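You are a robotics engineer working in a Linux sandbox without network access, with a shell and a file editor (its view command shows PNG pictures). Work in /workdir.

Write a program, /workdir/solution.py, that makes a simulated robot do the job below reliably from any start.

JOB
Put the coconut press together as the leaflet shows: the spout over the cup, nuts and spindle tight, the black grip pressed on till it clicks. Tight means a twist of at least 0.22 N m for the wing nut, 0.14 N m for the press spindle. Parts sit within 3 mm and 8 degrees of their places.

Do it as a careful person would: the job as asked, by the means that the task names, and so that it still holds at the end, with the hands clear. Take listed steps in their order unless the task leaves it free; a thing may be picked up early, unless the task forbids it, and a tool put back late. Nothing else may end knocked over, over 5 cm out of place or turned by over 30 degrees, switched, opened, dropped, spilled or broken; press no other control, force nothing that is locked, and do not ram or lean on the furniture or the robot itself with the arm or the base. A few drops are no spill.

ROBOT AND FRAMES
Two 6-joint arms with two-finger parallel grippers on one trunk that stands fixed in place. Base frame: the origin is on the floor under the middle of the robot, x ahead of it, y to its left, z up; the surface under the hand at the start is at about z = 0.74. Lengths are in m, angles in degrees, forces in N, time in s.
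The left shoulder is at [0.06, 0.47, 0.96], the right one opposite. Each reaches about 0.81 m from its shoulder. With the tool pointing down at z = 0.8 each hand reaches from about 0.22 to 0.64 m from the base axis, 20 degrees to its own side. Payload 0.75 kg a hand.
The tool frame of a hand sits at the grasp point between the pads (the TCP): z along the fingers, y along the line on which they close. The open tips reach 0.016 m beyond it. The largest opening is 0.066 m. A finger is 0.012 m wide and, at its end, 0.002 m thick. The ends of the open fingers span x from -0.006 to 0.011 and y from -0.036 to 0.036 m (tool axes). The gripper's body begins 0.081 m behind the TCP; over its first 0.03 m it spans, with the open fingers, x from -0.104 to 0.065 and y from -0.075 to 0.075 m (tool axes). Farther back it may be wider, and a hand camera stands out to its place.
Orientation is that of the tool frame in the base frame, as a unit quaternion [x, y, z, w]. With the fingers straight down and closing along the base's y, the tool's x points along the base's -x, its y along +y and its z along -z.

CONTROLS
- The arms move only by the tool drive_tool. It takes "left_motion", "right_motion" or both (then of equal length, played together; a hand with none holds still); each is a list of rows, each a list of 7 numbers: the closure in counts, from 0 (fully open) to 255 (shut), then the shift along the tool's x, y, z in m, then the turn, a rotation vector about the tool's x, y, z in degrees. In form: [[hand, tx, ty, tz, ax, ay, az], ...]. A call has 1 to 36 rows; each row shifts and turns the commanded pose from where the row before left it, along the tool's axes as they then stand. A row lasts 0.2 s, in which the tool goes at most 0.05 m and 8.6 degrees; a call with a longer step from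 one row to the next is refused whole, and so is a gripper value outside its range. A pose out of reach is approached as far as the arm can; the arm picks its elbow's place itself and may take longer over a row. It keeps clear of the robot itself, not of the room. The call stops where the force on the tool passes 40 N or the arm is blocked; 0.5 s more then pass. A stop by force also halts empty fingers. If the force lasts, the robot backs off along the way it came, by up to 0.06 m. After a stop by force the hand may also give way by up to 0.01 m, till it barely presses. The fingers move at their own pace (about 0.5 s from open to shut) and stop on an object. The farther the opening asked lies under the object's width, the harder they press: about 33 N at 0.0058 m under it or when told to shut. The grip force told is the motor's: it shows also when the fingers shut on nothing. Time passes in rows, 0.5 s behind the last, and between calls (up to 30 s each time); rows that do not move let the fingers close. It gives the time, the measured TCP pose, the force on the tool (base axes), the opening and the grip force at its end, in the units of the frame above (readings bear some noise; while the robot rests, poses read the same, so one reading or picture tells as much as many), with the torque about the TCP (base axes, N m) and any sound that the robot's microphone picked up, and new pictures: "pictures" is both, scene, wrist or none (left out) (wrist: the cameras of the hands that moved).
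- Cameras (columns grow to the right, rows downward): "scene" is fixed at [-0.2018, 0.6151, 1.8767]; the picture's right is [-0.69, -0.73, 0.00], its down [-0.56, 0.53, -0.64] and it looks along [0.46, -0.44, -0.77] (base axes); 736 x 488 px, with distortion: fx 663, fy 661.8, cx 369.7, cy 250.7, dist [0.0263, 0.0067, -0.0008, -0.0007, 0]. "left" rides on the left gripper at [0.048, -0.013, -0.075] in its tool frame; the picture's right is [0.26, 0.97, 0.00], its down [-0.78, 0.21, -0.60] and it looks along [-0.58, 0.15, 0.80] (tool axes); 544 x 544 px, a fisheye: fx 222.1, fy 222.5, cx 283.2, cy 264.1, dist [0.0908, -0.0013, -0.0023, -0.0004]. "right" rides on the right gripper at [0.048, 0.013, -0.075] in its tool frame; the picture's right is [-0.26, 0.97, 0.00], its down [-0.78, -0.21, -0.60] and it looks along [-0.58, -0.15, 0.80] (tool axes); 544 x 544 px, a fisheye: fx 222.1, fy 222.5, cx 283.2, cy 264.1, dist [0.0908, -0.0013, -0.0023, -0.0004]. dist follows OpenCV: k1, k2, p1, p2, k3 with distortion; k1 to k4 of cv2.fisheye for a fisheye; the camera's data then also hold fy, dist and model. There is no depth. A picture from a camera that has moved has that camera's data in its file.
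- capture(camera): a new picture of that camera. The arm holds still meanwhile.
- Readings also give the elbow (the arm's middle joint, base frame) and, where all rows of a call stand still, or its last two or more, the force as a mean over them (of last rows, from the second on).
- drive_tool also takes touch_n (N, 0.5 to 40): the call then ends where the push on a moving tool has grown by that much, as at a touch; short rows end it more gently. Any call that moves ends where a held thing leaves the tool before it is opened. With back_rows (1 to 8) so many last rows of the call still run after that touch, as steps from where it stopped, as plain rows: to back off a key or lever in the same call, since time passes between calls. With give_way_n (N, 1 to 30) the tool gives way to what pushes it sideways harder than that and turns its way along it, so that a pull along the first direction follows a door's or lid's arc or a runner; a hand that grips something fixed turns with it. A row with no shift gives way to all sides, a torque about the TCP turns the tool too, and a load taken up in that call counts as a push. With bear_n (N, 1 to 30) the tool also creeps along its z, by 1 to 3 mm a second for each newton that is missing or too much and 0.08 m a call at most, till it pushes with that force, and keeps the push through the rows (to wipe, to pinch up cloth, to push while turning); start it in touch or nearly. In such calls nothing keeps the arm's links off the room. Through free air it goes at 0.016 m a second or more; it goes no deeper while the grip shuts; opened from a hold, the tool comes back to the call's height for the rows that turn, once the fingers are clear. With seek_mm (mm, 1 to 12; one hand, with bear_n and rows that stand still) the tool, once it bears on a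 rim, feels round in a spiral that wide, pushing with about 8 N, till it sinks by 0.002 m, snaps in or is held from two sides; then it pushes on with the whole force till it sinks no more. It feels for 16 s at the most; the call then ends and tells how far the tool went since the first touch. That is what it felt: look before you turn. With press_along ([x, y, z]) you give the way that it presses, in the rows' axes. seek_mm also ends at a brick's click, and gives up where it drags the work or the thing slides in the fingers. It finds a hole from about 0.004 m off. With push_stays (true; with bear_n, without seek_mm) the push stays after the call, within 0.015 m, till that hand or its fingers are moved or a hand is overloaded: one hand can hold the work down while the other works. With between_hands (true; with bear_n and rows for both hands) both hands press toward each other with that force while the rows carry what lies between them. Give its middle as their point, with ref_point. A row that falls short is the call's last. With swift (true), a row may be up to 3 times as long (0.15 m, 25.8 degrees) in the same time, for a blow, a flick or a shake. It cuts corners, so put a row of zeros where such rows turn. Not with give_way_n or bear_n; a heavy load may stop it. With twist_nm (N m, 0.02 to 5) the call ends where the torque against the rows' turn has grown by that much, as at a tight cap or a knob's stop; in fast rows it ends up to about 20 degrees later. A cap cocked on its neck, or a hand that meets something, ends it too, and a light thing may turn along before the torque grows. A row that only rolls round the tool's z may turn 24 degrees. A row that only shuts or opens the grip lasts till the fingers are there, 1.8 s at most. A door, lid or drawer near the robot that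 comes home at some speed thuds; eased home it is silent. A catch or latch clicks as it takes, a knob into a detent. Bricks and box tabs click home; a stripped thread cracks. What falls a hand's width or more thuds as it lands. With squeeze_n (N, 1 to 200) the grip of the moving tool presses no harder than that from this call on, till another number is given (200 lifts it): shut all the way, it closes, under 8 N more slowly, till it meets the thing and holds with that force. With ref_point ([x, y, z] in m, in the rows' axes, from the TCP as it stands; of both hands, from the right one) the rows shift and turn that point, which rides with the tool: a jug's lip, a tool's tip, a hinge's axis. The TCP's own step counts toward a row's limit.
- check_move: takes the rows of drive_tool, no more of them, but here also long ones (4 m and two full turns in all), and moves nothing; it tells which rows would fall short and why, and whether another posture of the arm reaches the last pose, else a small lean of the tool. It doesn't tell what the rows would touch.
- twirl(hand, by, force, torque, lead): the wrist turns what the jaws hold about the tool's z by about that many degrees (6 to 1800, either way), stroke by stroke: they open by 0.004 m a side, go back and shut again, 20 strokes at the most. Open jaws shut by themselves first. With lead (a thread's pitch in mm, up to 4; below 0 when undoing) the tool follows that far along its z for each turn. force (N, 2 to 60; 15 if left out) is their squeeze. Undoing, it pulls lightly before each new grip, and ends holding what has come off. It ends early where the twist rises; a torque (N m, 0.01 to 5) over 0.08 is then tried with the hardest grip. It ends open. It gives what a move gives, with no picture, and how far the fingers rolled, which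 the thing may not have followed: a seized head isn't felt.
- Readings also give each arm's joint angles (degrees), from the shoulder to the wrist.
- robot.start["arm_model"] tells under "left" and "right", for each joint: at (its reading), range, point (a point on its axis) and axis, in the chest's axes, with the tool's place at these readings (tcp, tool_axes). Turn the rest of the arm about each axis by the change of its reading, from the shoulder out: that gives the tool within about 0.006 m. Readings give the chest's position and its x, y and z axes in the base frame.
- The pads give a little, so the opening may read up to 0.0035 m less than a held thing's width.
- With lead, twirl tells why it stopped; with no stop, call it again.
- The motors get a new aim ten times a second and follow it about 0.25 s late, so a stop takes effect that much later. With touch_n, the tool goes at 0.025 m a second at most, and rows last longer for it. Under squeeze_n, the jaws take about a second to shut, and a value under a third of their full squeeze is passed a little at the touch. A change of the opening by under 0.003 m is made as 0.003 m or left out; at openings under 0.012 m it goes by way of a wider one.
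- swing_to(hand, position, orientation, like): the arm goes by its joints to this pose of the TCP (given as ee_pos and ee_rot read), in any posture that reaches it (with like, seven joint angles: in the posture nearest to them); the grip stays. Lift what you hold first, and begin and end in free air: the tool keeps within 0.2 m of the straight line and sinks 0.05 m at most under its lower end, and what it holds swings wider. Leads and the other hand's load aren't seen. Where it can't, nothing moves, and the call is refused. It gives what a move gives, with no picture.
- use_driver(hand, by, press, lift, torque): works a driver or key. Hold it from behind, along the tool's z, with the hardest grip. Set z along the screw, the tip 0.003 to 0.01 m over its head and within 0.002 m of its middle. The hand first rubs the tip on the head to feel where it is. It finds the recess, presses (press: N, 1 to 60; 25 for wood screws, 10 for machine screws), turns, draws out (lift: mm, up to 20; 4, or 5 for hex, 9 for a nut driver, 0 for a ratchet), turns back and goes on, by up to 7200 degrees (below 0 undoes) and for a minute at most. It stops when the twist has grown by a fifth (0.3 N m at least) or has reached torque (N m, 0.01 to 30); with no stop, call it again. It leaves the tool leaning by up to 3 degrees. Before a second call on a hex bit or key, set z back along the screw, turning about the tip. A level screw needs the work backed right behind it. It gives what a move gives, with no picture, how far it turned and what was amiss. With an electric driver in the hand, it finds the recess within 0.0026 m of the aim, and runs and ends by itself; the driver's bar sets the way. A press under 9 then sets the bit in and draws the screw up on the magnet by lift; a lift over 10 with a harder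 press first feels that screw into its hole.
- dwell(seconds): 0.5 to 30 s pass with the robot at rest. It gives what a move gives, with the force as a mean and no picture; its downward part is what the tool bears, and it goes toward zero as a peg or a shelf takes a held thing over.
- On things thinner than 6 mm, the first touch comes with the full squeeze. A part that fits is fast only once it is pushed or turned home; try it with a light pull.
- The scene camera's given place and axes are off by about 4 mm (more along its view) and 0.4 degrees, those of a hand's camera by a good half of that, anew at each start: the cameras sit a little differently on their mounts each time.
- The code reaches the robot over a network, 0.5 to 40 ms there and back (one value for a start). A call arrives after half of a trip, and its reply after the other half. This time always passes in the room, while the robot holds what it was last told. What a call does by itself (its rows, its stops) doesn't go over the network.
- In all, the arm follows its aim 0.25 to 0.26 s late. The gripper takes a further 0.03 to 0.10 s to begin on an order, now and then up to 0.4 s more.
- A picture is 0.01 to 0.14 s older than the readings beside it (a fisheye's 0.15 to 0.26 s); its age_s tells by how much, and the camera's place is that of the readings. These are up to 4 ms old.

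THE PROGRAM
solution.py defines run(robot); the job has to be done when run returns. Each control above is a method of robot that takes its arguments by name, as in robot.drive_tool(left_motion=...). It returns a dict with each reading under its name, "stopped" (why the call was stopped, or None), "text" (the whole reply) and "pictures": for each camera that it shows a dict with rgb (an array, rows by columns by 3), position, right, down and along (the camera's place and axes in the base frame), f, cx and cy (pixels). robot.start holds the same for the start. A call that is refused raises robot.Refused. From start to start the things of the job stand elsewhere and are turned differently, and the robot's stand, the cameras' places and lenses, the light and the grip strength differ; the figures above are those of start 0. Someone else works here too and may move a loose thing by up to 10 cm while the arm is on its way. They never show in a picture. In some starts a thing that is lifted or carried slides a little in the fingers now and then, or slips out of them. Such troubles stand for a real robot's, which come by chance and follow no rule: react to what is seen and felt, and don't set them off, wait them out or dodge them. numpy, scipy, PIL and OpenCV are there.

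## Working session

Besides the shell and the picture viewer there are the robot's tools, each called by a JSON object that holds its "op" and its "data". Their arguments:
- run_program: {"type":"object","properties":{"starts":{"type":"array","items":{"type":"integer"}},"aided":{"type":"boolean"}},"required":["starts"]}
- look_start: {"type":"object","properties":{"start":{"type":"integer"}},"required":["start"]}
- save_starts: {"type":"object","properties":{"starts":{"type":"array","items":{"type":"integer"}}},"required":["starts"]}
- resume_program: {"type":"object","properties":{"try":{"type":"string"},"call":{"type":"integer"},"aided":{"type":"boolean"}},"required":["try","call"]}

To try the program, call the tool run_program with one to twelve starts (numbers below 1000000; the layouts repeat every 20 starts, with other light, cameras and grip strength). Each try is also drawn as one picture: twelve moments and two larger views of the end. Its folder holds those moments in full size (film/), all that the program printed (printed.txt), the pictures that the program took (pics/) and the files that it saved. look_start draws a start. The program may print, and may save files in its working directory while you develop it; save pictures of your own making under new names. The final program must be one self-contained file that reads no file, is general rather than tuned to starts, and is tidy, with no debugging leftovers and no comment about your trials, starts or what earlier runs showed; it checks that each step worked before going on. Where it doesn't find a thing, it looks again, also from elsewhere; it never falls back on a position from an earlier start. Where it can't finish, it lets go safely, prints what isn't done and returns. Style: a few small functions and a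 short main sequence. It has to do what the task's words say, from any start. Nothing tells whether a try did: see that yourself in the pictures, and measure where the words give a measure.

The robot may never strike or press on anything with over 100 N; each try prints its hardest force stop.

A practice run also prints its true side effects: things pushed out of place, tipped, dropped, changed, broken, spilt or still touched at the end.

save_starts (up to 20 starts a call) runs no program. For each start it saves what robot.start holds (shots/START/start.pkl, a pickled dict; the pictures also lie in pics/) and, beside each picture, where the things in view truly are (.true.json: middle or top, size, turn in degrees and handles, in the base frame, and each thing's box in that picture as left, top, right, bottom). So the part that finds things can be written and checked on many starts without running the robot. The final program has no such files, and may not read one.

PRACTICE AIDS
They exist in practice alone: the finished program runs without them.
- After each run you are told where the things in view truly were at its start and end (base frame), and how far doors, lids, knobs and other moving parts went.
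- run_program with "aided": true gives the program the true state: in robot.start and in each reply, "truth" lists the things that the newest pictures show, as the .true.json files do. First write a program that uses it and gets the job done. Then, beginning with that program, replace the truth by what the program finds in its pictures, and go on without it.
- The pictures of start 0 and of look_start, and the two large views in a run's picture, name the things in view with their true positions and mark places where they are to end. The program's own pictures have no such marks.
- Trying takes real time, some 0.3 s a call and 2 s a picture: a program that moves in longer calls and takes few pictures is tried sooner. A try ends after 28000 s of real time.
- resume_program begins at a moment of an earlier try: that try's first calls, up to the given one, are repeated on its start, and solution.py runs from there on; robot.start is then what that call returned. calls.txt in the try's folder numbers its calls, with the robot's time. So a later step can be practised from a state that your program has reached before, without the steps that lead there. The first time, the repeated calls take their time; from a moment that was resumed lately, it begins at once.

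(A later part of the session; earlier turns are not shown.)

```bash
cd /workdir; cat p/f_bench.py p/g_frame.py
```

```text
from e_plan import *
# ---------------------------------------------------------------- finding things

HIGH = 1.02


class Bench:
    """The two arms and all that they work on."""

    def __init__(self, robot):
        belief = Belief()
        self.left, self.right = left, right = Arm(robot, "left", belief), Arm(robot, "right", belief)
        self.frame, self.trays = Thing(belief, "frame", frame_shape()), {}
        self.frame.skin = self.frame.shape.skin()
        frame = self.frame
        self.cup = Part(left, "cup", vessel(0.0246, 0.0223, 0.042, 0.003, 0.002)).held(49.2, 42, 16).goes(frame, (0, -53, 12), 5)
        self.strainer = Part(left, "strainer", strainer_shape()).held(53.2, 24, 6).goes(self.cup, (0, 0, 28), 14)
        self.pan = Part(left, "drip pan", pan_shape(), period=360).held(2.3, 28, 10, rim=50.9, yaws=range(-65, 250, 10))
        self.pan.goes(frame, (0, 30, 65), 7, keyed=True)
        self.basket = Part(left, "basket", vessel(0.036, 0.0336, 0.07, 0.048, 0.003)).held(2.4, 70, 14, rim=34.8)
        self.basket.goes(self.pan, (0, 0, 10), 18)
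        self.plunger = Part(left, "plunger", plunger_shape()).held(17, 38, 16).goes(self.basket, (0, 0, 48), 22)
        self.spacers = [Part(right, "spacer", spacer_shape()).held(18.6, 40, 16).goes(frame, (x, 30, 135), 69, drop=2)
                        for x in (-75, 75)]
        self.bar = Part(right, "cross bar", bar_shape(), period=180).held(30, 14, 11, yaws=[90])
        self.bar.goes(frame, (0, 30, 175), 29, keyed=True, drop=2)
        self.washers = [Part(right, "washer", washer_shape(), 15).held(26, 4, 6.5).goes(frame, (x, 30, 189), 15, drop=6)
                        for x in (-75, 75)]
        self.nuts = [Part(right, "wing nut", nut_shape(), period=180).held(39.5, 22, 10, shift=0, leans=[0])
                     .goes(frame, (x, 30, 193), 11.5, drop=8) for x in (-75, 75)]
        self.spindle = Part(right, "spindle", spindle_shape(), 6).held(29.2, 49, 15, shift=0, leans=[0])
        self.spindle.goes(self.bar, (0, 0, -11), 25, drop=11)
        self.star = Part(right, "star grip", star_shape(), period=60).held(47, 29, 12).goes(self.spindle, (0, 0, 49), 11, drop=2)
        self.parts = [self.pan, self.basket, self.plunger, self.strainer, self.cup, self.bar, self.star,
                      self.spindle, *self.spacers, *self.washers, *self.nuts]

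    def look(self, arm):
        return Look(arm, [self.frame] + self.parts)

    def obstacles(self, but=None):
        known = [thing for thing in [self.frame] + self.parts if thing.rest is not None and thing is not but]
        return np.vstack([apply(thing.pose(), thing.skin) for thing in known])

    def outward(self, arm):
        return 1 if arm is self.left else -1

    def go(self, arm, goal, z=0.93):
        """Travels to a pose at the height z or, where the way passes near the posts, high over them."""
        way = apply(inv(self.frame.pose()), np.linspace(arm.pose()[:3, 3], goal[:3, 3], 30))
        near = np.hypot(np.maximum(0, abs(way[:, 0]) - POST), way[:, 1] - 0.03).min() < 0.1
        travel(arm, goal, HIGH + 0.02 if near else z)

    def park(self, arm):
        travel(arm, pointing((0.36, 0.38 * self.outward(arm), HIGH)), HIGH)

    def find_frame(self, arm, middle=(0.45, -0.05)):
        """Finds the frame anew; this also shows how far off the arm's readings are."""
        for swivel, shift in ((0, 0), (50, 0.05), (-50, -0.05), (90, 0)):
            travel(arm, overview(arm, np.add(middle, (0, shift)), 0.37, swivel * DEG), HIGH)
            look = self.look(arm)
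            look.find_fingers()
            region = [(middle[0] - 0.17, middle[0] + 0.17), (middle[1] - 0.2, middle[1] + 0.2)]
            fit = look.search(self.frame, TABLE, region, np.radians(np.arange(0, 360, 6)), 0.004, 8)[0]
            if fit.merit() > 0.48:
                if self.frame.rest is None or norm(between(self.frame.pose(), fit.place)[:3]) > 0.06:
                    self.frame.put(None, fit.place, standing(50, 20))
                if look.adopt(self.frame, fit):
                    return
        raise Trouble("the frame is not to be seen")

    def find_tray(self, arm):
        side = self.outward(arm)
        for swivel, y in ((0, 0.32), (40, 0.26), (-40, 0.38)):
            travel(arm, overview(arm, (0.46, side * y), 0.35, swivel * DEG), HIGH)
            look = self.look(arm)
            look.find_fingers()
            score, place = likely_places(look.view, arm.camera.pose(), tray_shape(ANY), TABLE,
                                         [(0.33, 0.56), sorted((side * 0.12, side * 0.52))],
                                         np.radians(np.arange(-120, -60, 2)), 0.004)[0]
            if score > 0.55:
                self.trays[arm] = place
                return
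        raise Trouble(f"the {arm.side} tray is not to be seen")

    def survey(self, arm, wanted=None):
        """Finds all of the arm's parts that still lie about; looks from other places till the wanted one shows."""
        loose = [part for part in self.parts if part.arm is arm and part.parent is None]
        for part in loose:
            part.rest = None
        middle = self.trays[arm][:2, 3]
        for swivel, shift, reach in ((0, 0.0, 0.16), (45, 0.07, 0.26), (-45, -0.05, 0.26), (90, 0.03, 0.26)):
            self.go(arm, overview(arm, middle + (shift, 0), 0.31, swivel * DEG), 0.96)
            look = self.look(arm)
            look.find_fingers()
            for part in loose:
                if part.rest is None:
                    self.spot(look, part, [(middle[0] - reach, middle[0] + reach), (middle[1] + 0.03 - reach, middle[1] - 0.03 + reach)])
            if all(part.rest is not None for part in ([wanted] if wanted else loose)):
                return
        if wanted:
            raise Trouble(f"the {wanted.name} is not to be seen")

    def spot(self, look, part, region):
        """Searches a region for a part, leaving out the places that other things take."""
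        step = 3 * DEG if part.radius > 0.08 else 10 * DEG
        taken = [apply(other.pose(), other.skin) for other in [self.frame] + self.parts if other.rest is not None]
        for fit in look.search(part, part.foot, region, np.arange(0, part.period or step, step), 0.0015, 6):
            free = all(norm(points[:, :2] - fit.place[:2, 3], axis=1).min() > 0.012 for points in taken)
            print("     spot", part.name, fit.place[:2, 3] * 1e3, "%.2f" % fit.merit(), free)  # debug
            if fit.merit() > 0.42 and free:
                part.put(None, fit.place, standing(6, 6))
                return True
        return False


from f_bench import *
# ---------------------------------------------------------------- drawing the frame within reach

GYRATION = 0.088
CORNERS = np.array([0.1 + 0.09j, 0.1 - 0.09j, -0.1 + 0.09j, -0.1 - 0.09j])
POSTS = np.array([-POST + 0.03j, POST + 0.03j])


def on_table(T):
    """A level pose as a complex place and a yaw."""
    return complex(*T[:2, 3]), yaw_of(T)


def free_strip(bench):
    """The table between the trays: its right and left sides, and its near and far ends."""
    left, right = (apply(bench.trays[arm], tray_shape(ANY).tubes[0][0]) for arm in (bench.left, bench.right))
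    both = np.r_[left[:, 0], right[:, 0]]
    return right[right[:, 0] < 0.5, 1].max() + 0.003, left[left[:, 0] < 0.5, 1].min() - 0.003, both.min(), both.max()


def crowding(strip, place, yaw):
    """How much the frame at these poses comes too near the trays, the leaflet or the table's edge."""
    low, high, near, far = strip
    corners = place[..., None] + np.exp(1j * yaw)[..., None] * CORNERS
    excess = [(low + 0.015 - corners.imag.min(-1)) / 0.005, (corners.imag.max(-1) + 0.015 - high) / 0.005,
              (near - 0.03 - corners.real.min(-1)) / 0.02, (corners.real.max(-1) + 0.01 - far) / 0.01]
    return np.sum(np.maximum(0, excess) ** 2, 0)


def awkwardness(bench, place, yaw):
    """How ill the frame stands for the right arm to reach over its posts and for the left one to load it."""
    left, right = (complex(*arm.shoulder[:2]) for arm in (bench.left, bench.right))
    posts = place[..., None] + np.exp(1j * yaw)[..., None] * POSTS
    excess = [(abs(posts - right).max(-1) - 0.51) / 0.012, (abs(posts.mean(-1) - left) - 0.57) / 0.03,
              (abs(wrapped(yaw - 167 * DEG)) - 15 * DEG) / (5 * DEG), (0.32 - place.real) / 0.01]
    return np.sum(np.maximum(0, excess) ** 2, 0)


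def dragged(place, yaw, post, step):
    """Where the frame gets to when a post is pulled by a step, both given in the frame's axes."""
    spin = (np.conj(post) * step).imag / (GYRATION ** 2 + abs(post) ** 2)
    return place + np.exp(1j * (yaw + spin / 2)) * (step - 1j * spin * post) * np.sinc(spin / 2 / np.pi), yaw + spin


def next_pull(bench):
    """The post and the step that begin the best pair of pulls, or None where the frame stands well."""
    strip, (place, yaw) = free_strip(bench), map(np.array, on_table(bench.frame.pose()))
    x, y, yaws = np.meshgrid(np.arange(0.32, 0.4, 0.005), np.arange(*strip[:2], 0.003), np.radians(np.arange(150, 186, 3)))
    costs = awkwardness(bench, x + 1j * y, yaws) + crowding(strip, x + 1j * y, yaws)
    if awkwardness(bench, place, yaw) < 1.5 * costs.min() + 2.5:
        return None
    best = np.argmin(costs + abs(wrapped(yaws - yaw)))
    steps = np.outer([0.008, 0.016, 0.03, 0.045, 0.06, 0.08], np.exp(1j * np.radians(np.arange(0, 360, 15))))
    post, step = (grid.ravel() for grid in np.meshgrid(POSTS, steps))
    cost = 0.0
    for weight in (0.5, 1):
        way = [dragged(place[..., None], yaw[..., None], post, share * step) for share in (0, 0.5, 1)]
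        reach = np.max([abs(p + np.exp(1j * a) * post - complex(*bench.right.shoulder[:2])) for p, a in way], 0)
        place, yaw = way[-1]
        left = np.hypot(abs(place - (x + 1j * y).flat[best]), 0.15 * wrapped(yaw - yaws.flat[best]))
        cost = (np.array(cost)[..., None] + weight * left + 0.003 * sum(crowding(strip, *at) for at in way[1:])
                + 0.02 * (np.maximum(0, reach - 0.66) / 0.03) ** 2 + (reach > 0.73))
    first = np.argmin(cost.min(1))
    return post[first], step[first]


def hold_on_post(bench, post, step):
    """The tool's poses along a pull, with the post held in the way that is easiest for the right arm."""
    arm, (place, yaw) = bench.right, on_table(bench.frame.pose())
    way = [dragged(place, yaw, post, share * step) for share in np.linspace(0, 1, int(abs(step) / 0.002) + 1)]
    frames = [flat(p.real, p.imag, TABLE, a) for p, a in way]
    others = apply(frames[0], bench.frame.skin[abs(bench.frame.skin[:, 0] - post.real) > 0.02])

    def cost(hold):
        first, last = frames[0] @ hold, frames[-1] @ hold
        along = abs(hold[:2, 1] @ [step.real, step.imag]) / abs(step)
        return hardship(arm, [raised(first, 0.105), first], 0.04, others) + strain(arm, last) + strain(arm, raised(last, 0.105)) - 3 * along

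    hold = min((pointing((post.real, post.imag, 0.13), facing, lean * DEG) @ pose(-0.004 * X)
                for facing in np.radians(np.arange(0, 360, 10)) for lean in (33, 42, 52)), key=cost)
    print("   hold lean %.0f cost %.1f" % (tilt_of(hold) / DEG, cost(hold)))  # debug
    if cost(hold) > 1000:
        raise Trouble("the frame's posts are out of reach")
    return hold, frames


def pull_frame(bench, post, step):
    """Takes a post and pulls it by about the step; the hand ends over the post."""
    arm, frame = bench.right, bench.frame
    hold, frames = hold_on_post(bench, post, step)
    arm.open_to(0.045)
    travel(arm, raised(frame.pose() @ hold, 0.105), 0.975)
    frame.loosen(standing(2, 1))
    if not bench.look(arm).sees(frame):
        return
    arm.move(frame.pose() @ hold, 0.02)
    arm.settle(frame.pose() @ hold, 0.002, 0.003)
    arm.shut()
    report(bench, arm, "holds", frame.pose() @ hold)  # debug
    slack, start, begun = arm.aim - arm.q, frame.pose(), arm.pose()
    if arm.gap > 0.005:
        path = [start @ inv(frames[0]) @ T @ inv(start) @ begun for T in frames]
        arm.preload(slack + arm.spring(arm.q, 9 * unit(path[1][:3, 3] - path[0][:3, 3])))
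        for _ in range(15):
            nearest = int(np.argmin([norm(T[:3, 3] - arm.pose()[:3, 3]) for T in path]))
            report(bench, arm, "  at %d/%d" % (nearest, len(path)), path[nearest])  # debug
            if nearest >= len(path) - 3 or arm.glide(path[min(nearest + 8, len(path) - 1)], 0.015):
                break
        arm.preload(slack)
    moved = start[:3, :3].T @ (arm.pose() - begun)[:3, 3]
    spin = dragged(*on_table(start), post, complex(*moved[:2]))[1] - yaw_of(start)
    place, yaw = dragged(*on_table(start), post, complex(*moved[:2]) * np.exp(-0.5j * spin))
    frame.put(None, flat(place.real, place.imag, TABLE, yaw), standing(6, 4))
    report(bench, arm, "relaxed")  # debug
    arm.open_to(0.045)
    arm.move(drawn_in(arm, at_height(arm.pose(), 0.975)), 0.025)


def draw_frame_near(bench):
    """Pulls the heavy frame by its posts till both arms can work on it."""
    for _ in range(20):
        pull = next_pull(bench)
        print("PULL", pull and np.round(np.array(pull) * 1e3), np.array(free_strip(bench)) * 1e3)  # debug
        if pull is None:
            return
        pull_frame(bench, *pull)
        if not bench.look(bench.right).sees(bench.frame):
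            bench.find_frame(bench.right, bench.frame.pose()[:2, 3])
        report(bench, bench.right, "after pull")  # debug
    raise Trouble("the frame does not come within reach")
```

```bash
cd /workdir; cat p/h_place.py p/i_screw.py p/y_main.py
```

```text
from g_frame import *
# ---------------------------------------------------------------- picking and placing

def level(T):
    return flat(*T[:3, 3], yaw_of(T))


def seat_of(bench, part):
    """Where the part belongs."""
    return flat(*(part.base.pose()[:3, 3] + bench.frame.pose()[:3, :3] @ part.place), yaw_of(bench.frame.pose()))


def way_to_grip(grasp):
    return [raised(grasp, 0.075), raised(grasp, 0.035), grasp]


def way_to_seat(bench, part, tool):
    """Tool poses from beside the frame to over the seat, and the last one at the seat."""
    frame, over = bench.frame.pose(), raised(tool, max(part.entry, part.depth) + 0.012)
    aside = 0.03 - 0.16 * bench.outward(part.arm) - apply(inv(frame), tool[:3, 3])[1]
    return [at_height(pose(frame[:3, 1] * aside) @ over, max(0.93, over[2, 3] + 0.005)), over, raised(tool, part.drop)]


def easiest(arm, ways, gap, points):
    """The least hardship among ways, and which of them has it."""
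    costs = [hardship(arm, way, gap, points) for way in ways]
    return min(costs), int(np.argmin(costs))


def choose_grip(bench, part):
    """The tool's pose on the part, and the part's turn in its seat, that make the whole errand easiest."""
    arm, points, seat = part.arm, bench.obstacles(but=part), seat_of(bench, part)
    takes, turns = part.likenesses(part.period), part.likenesses(part.period * part.keyed)
    options = []
    for grip in part.grips:
        putting, j = easiest(arm, [way_to_seat(bench, part, seat @ T @ grip) for T in turns], part.width + 0.01, points)
        if putting < np.inf:
            taking, i = easiest(arm, [way_to_grip(level(part.pose()) @ T @ grip) for T in takes], part.width + 0.024, points)
            options.append((putting + taking, takes[i] @ grip, turns[j] @ inv(takes[i])))
    cost, grip, turned = min(options, key=lambda option: option[0], default=(np.inf, 0, 0))
    if cost > 1000:
        raise Trouble(f"the {part.name} cannot be brought to its place")
    print("   grip cost %.1f lean %.0f" % (cost, tilt_of(grip) / DEG), arm.reading_for(part.pose() @ grip) / DEG, arm.reading_for(seat @ turned @ grip) / DEG)  # debug
    return grip, turned


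def holds(part):
    return max(part.width - 0.004, 0.0005) < part.arm.gap < part.width + 0.006


def see_frame(bench, look):
    return look.tracks(bench.frame, standing(1, 0.3), standing(10, 4), 0.35)


def see_held(part, look):
    """Sees how the part lies in the fingers, where it may have slid."""
    pinch, slide = pose(Z * (TIP - part.depth / 2)), np.array([1, 0.3, 1, 0.3, 1, 0.3])
    if not (holds(part) and look.tracks(part, spread(0.8, 1.5) * slide, spread(5, 12) * slide, 0.3, pinch)):
        raise Trouble(f"the {part.name} is not in the hand as it should be")


def pick(bench, part, grip):
    """Takes the part up."""
    arm = part.arm
    arm.open_to(min(OPEN, part.width + 0.024))
    bench.go(arm, way_to_grip(level(part.pose()) @ grip)[0])
    for stage, unsure in ((1, standing(6, 4)), (2, standing(1, 1))):
        part.loosen(unsure)
        if not bench.look(arm).sees(part, 0.4):
            raise Trouble(f"the {part.name} is no longer where it was")
        goal = way_to_grip(level(part.pose()) @ grip)[stage]
        if stage == 2:
            arm.settle(raised(goal, 0.025))
        arm.move(goal, 0.015)
    arm.settle(goal, 0.001, 0.001)
    arm.shut()
    report(bench, arm, "shut", goal)  # debug
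    if part.parent is None:
        part.source = level(part.pose())
    part.put(arm, inv(arm.pose()) @ part.pose(), spread(1.5, 2))
    if holds(part):
        arm.move(raised(arm.pose(), 0.04), 0.012)
    see_held(part, bench.look(arm))


def look_at_work(bench, part):
    """Sees the frame, the held part and what it goes on in one picture."""
    look = bench.look(part.arm)
    see_held(part, look)
    seen = see_frame(bench, look)
    if part.base is not bench.frame:
        seen |= look.sees(part.base)
    return seen


def tool_for(bench, part, turned, height):
    """The tool's pose that has the held part this high over its seat."""
    return raised(seat_of(bench, part) @ turned, height) @ inv(part.local())


def off_seat(bench, part):
    return part.pose()[:3, 3] - seat_of(bench, part)[:3, 3]


def bring(bench, part, turned):
    """Carries the held part to over its seat."""
    arm = part.arm
    beside = way_to_seat(bench, part, tool_for(bench, part, turned, 0))[0]
    bench.go(arm, beside, beside[2, 3])
    look_at_work(bench, part)
    arm.move(way_to_seat(bench, part, tool_for(bench, part, turned, 0))[1], 0.02)


def hover(bench, part, turned):
    """Sets the held part just over the mouth of its seat."""
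    arm = part.arm
    if not look_at_work(bench, part):
        raise Trouble("the frame is no longer where it was")
    arm.move(tool_for(bench, part, turned, part.entry + 0.004), 0.01)
    look_at_work(bench, part)
    arm.settle(tool_for(bench, part, turned, part.entry + 0.003), 0.0006, 0.0015, part.local()[:3, 3], 0.35 if part.keyed else 2)
    print("   hover", off_seat(bench, part) * 1e3, "tilt %.1f" % (tilt_of(part.pose()) / DEG))  # debug


def sink(bench, part, turned, height, push=6):
    """Feels the held part down toward a height over its seat, pushing about so hard at most."""
    arm, balked = part.arm, 0
    free = np.clip(arm.force()[2], -2, 2)
    for _ in range(30):
        left, pushing = off_seat(bench, part)[2] - height, arm.force()[2] > free + push
        print("      sink", off_seat(bench, part) * 1e3, arm.force())  # debug
        balked += pushing
        if left < 0.001 or balked > 3:
            return
        arm.inch(tool_for(bench, part, turned, height + left), part.local()[:3, 3], 0 if pushing else -min(left, 0.0025))


def is_down(bench, part, height):
    """Whether a new picture shows the held part upright at this height over its seat."""
    look_at_work(bench, part)
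    print("   down to %.1f:" % (height * 1e3), off_seat(bench, part) * 1e3, "tilt %.1f" % (tilt_of(part.pose()) / DEG), _truth_of(part))  # debug
    return off_seat(bench, part)[2] < height + min(0.003, (part.entry - height) / 2) and tilt_of(part.pose()) < 4 * DEG


def insert(bench, part, turned):
    """Brings the held part from over its seat down to where it is let go or made fast."""
    arm, entered = part.arm, max(part.drop, part.entry - 0.007)
    for _ in range(4):
        hover(bench, part, turned)
        sink(bench, part, turned, entered)
        if is_down(bench, part, entered):
            if entered == part.drop:
                return
            if off_seat(bench, part)[2] > part.drop + 0.008:
                arm.glide(tool_for(bench, part, turned, part.drop + 0.004), 0.006, touch_n=12)
            sink(bench, part, turned, part.drop)
            if is_down(bench, part, part.drop):
                return
        print("   RETRY insert")  # debug
        arm.move(raised(arm.pose(), part.entry + 0.012 - off_seat(bench, part)[2]), 0.008)
    raise Trouble(f"the {part.name} does not go into its place")


def withdraw(bench, part):
    """Lifts the open hand off a part, makes sure that this sits in its place, and goes aside."""
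    arm, frame = part.arm, bench.frame
    beside, over, _ = way_to_seat(bench, part, raised(arm.pose(), -part.drop))
    arm.move(raised(over, 0.005), 0.012)
    look = bench.look(arm)
    see_frame(bench, look)
    seen = look.tracks(part, spread(1, 0.5), np.array([0.003, 0.003, 0.006, 0.1, 0.1, 0.1]), 0.25)
    print("   left at", off_seat(bench, part) * 1e3, "tilt %.1f" % (tilt_of(part.pose()) / DEG), seen, _truth_of(part))  # debug
    arm.move(beside, 0.02)
    askew = part.keyed and abs(wrapped(yaw_of(part.local()), part.period)) > 5 * DEG
    if not seen or askew or norm(off_seat(bench, part)) > 0.0035 or tilt_of(part.pose()) > 6 * DEG:
        print("   NOT SEATED")  # debug
    part.put(frame, level(part.local()), standing(0.7, 1))


def let_go(bench, part, turned):
    part.arm.open_to(min(OPEN, part.width + 0.012))
    part.put(bench.frame, inv(bench.frame.pose()) @ seat_of(bench, part) @ turned, spread(1, 1))
    withdraw(bench, part)


def free_hand(bench, part):
    """Ends a failed errand: what the hand still holds is put back where it was taken from."""
    arm = part.arm
    if part.parent is arm and holds(part):
        arm.move(raised(arm.pose(), max(0.02, part.entry + 0.015 - off_seat(bench, part)[2]) * (arm.pose()[2, 3] < HIGH)), 0.01)
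        goal = part.source @ inv(part.local())
        bench.go(arm, raised(goal, 0.04))
        arm.settle(raised(goal, 0.03))
        arm.glide(goal, 0.005, touch_n=8)
    arm.open_to(min(OPEN, max(arm.gap, part.width + 0.012)))
    arm.move(drawn_in(arm, raised(arm.pose(), 0.04)), 0.012)
    part.parent = part.rest = None


def bring_to_seat(bench, part):
    """Fetches a part and inserts it, starting over where it is moved or slips away; gives its turn in the seat."""
    print("PART", part.name)  # debug
    for _ in range(5):
        if part.rest is None:
            bench.survey(part.arm, part)
        grip, turned = choose_grip(bench, part)
        try:
            pick(bench, part, grip)
            bring(bench, part, turned)
            checkpoint(bench, part.name + " brought")  # debug
            insert(bench, part, turned)
            return turned
        except Trouble as trouble:
            print(f"Starting over: {trouble}")
            free_hand(bench, part)
    raise Trouble(f"the {part.name} could not be put in its place")


def put_on(bench, part):
    let_go(bench, part, bring_to_seat(bench, part))
    checkpoint(bench, part.name)  # debug
from h_place import *
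# ---------------------------------------------------------------- screwing and pressing

FRICTION = 0.06


def stroke(arm, aim):
    """Turns the wrist forward, slowly where it meets resistance, till the twist is at aim; gives the highest twist."""
    peak, gap = 0.0, arm.gap
    while arm.q[5] < 115 * DEG:
        if arm.roll(min(120 * DEG - arm.q[5], 200 * DEG), 6, twist_nm=0.08):
            for _ in range(20):
                arm.roll(2 * DEG)
                peak = max(peak, arm.twist())
                print("      j5 %.1f Tz %.2f gap %.1f" % (arm.q[5] / DEG, arm.twist(), arm.gap * 1e3), arm.force())  # debug
                if peak >= aim or arm.gap < gap - 0.0008:
                    return peak
    return peak


def take_again(bench, part):
    """Turns the open hand back, centres it on the part that stands on its thread, and shuts it."""
    arm = part.arm
    arm.roll(-(part.period or arm.q[5] + 150 * DEG))
    look = bench.look(arm)
    see_frame(bench, look)
    look.tracks(part, standing(0, 3), np.array([0, 0, 0.002, 0, 0, 0.4]), 0.3)
    grip = min((T @ part.grips[0] for T in part.likenesses(part.period or DEG)),
               key=lambda grip: norm(between(arm.pose(), part.pose() @ grip)[3:]))
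    arm.settle(level(part.pose()) @ grip, 0.0007, 0.002, (0, 0, 0.008), 2)
    arm.shut()
    report(bench, arm, "again", level(part.pose()) @ grip)  # debug
    print("   height %.1f j5 %.0f" % (off_seat(bench, part)[2] * 1e3, arm.q[5] / DEG), _truth_of(part))  # debug


def screw_on(bench, part, pitch, tight):
    """Starts a part on its thread and turns it, stroke by stroke, till the twist is well over tight."""
    arm, frame = part.arm, bench.frame
    turned = bring_to_seat(bench, part)
    sink(bench, part, turned, 0, 4)
    height, yaw = off_seat(bench, part)[2], yaw_of(part.pose()) + arm.q[5]
    arm.roll(min(0, -30 * DEG - arm.q[5]), 12)
    for _ in range(24):
        start = arm.q[5]
        peak = stroke(arm, tight + 2 * FRICTION)
        report(bench, arm, "stroke peak %.2f" % peak)  # debug
        seat, height = seat_of(bench, part), max(0, height - pitch * (arm.q[5] - start) / (2 * np.pi))
        part.put(frame, inv(frame.pose()) @ flat(*seat[:2, 3], seat[2, 3] + height, yaw - arm.q[5]), standing(0.2, 3) + Z @ np.eye(3, 6) * 0.0007)
        arm.open_to(part.width + 0.013)
        if peak > tight + 1.5 * FRICTION:
            withdraw(bench, part)
            checkpoint(bench, part.name)  # debug
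            return
        take_again(bench, part)
        height, yaw = off_seat(bench, part)[2], yaw_of(part.pose()) + arm.q[5]
    raise Trouble(f"the {part.name} does not get tight")


def press_on(bench, part):
    """Sets a part on its seat and pushes harder and harder till it clicks."""
    arm = part.arm
    turned = bring_to_seat(bench, part)
    for _ in range(3):
        sink(bench, part, turned, -0.003, 4)
        slack, arm.heard = arm.aim - arm.q, ""
        for push in range(2, 26, 2):
            arm.preload(slack + arm.spring(arm.q, -push * Z))
            arm.drive([np.zeros(6)] * 3)
            report(bench, arm, "push %d" % push)  # debug
            clicked = "snap" in arm.heard or "click" in arm.heard
            if clicked or arm.force()[2] > 33 or arm.reply["stopped"]:
                break
        arm.preload(slack)
        if clicked:
            return let_go(bench, part, turned)
        arm.move(raised(arm.pose(), part.entry + 0.01), 0.008)
        insert(bench, part, turned)
    raise Trouble(f"the {part.name} does not click")


from i_screw import *
# ---------------------------------------------------------------- the job

def set_up_frame(bench):
    for arm in (bench.left, bench.right):
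        arm.move(drawn_in(arm, at_height(arm.pose(), HIGH + 0.01)))
    bench.find_tray(bench.left)
    bench.find_frame(bench.right)
    bench.find_tray(bench.right)
    draw_frame_near(bench)
    checkpoint(bench, "drawn")  # debug


def load_press(bench):
    bench.park(bench.right)
    bench.find_frame(bench.left, bench.frame.pose()[:2, 3])
    bench.survey(bench.left)
    for part in (bench.cup, bench.strainer, bench.pan, bench.basket, bench.plunger):
        put_on(bench, part)


def mount_bar(bench):
    bench.park(bench.left)
    bench.survey(bench.right)
    for part in (*bench.spacers, bench.bar, *bench.washers):
        put_on(bench, part)


def tighten_nuts(bench):
    for nut in bench.nuts:
        screw_on(bench, nut, pitch=1.25 * MM, tight=0.22)


def mount_spindle(bench):
    screw_on(bench, bench.spindle, pitch=1.75 * MM, tight=0.14)
    press_on(bench, bench.star)


def clear_hands(bench):
    for arm in (bench.left, bench.right):
        try:
            arm.open_to(min(OPEN, arm.gap + 0.012))
            bench.park(arm)
        except Trouble as trouble:
            print(f"The {arm.side} hand is not parked: {trouble}")


def run(robot):
    bench = Bench(robot)
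    steps = [(set_up_frame, "frame"), (load_press, "cup, strainer, drip pan, basket, plunger"),
             (mount_bar, "spacers, cross bar, washers"), (tighten_nuts, "wing nuts"), (mount_spindle, "spindle, star grip")]
    try:
        while steps:
            steps[0][0](bench)
            steps.pop(0)
        print("The press is put together.")
    except (Trouble, robot.Refused) as trouble:
        print(f"Stopped: {trouble}. Not finished: {'; '.join(name for _, name in steps)}.")
    clear_hands(bench)
```

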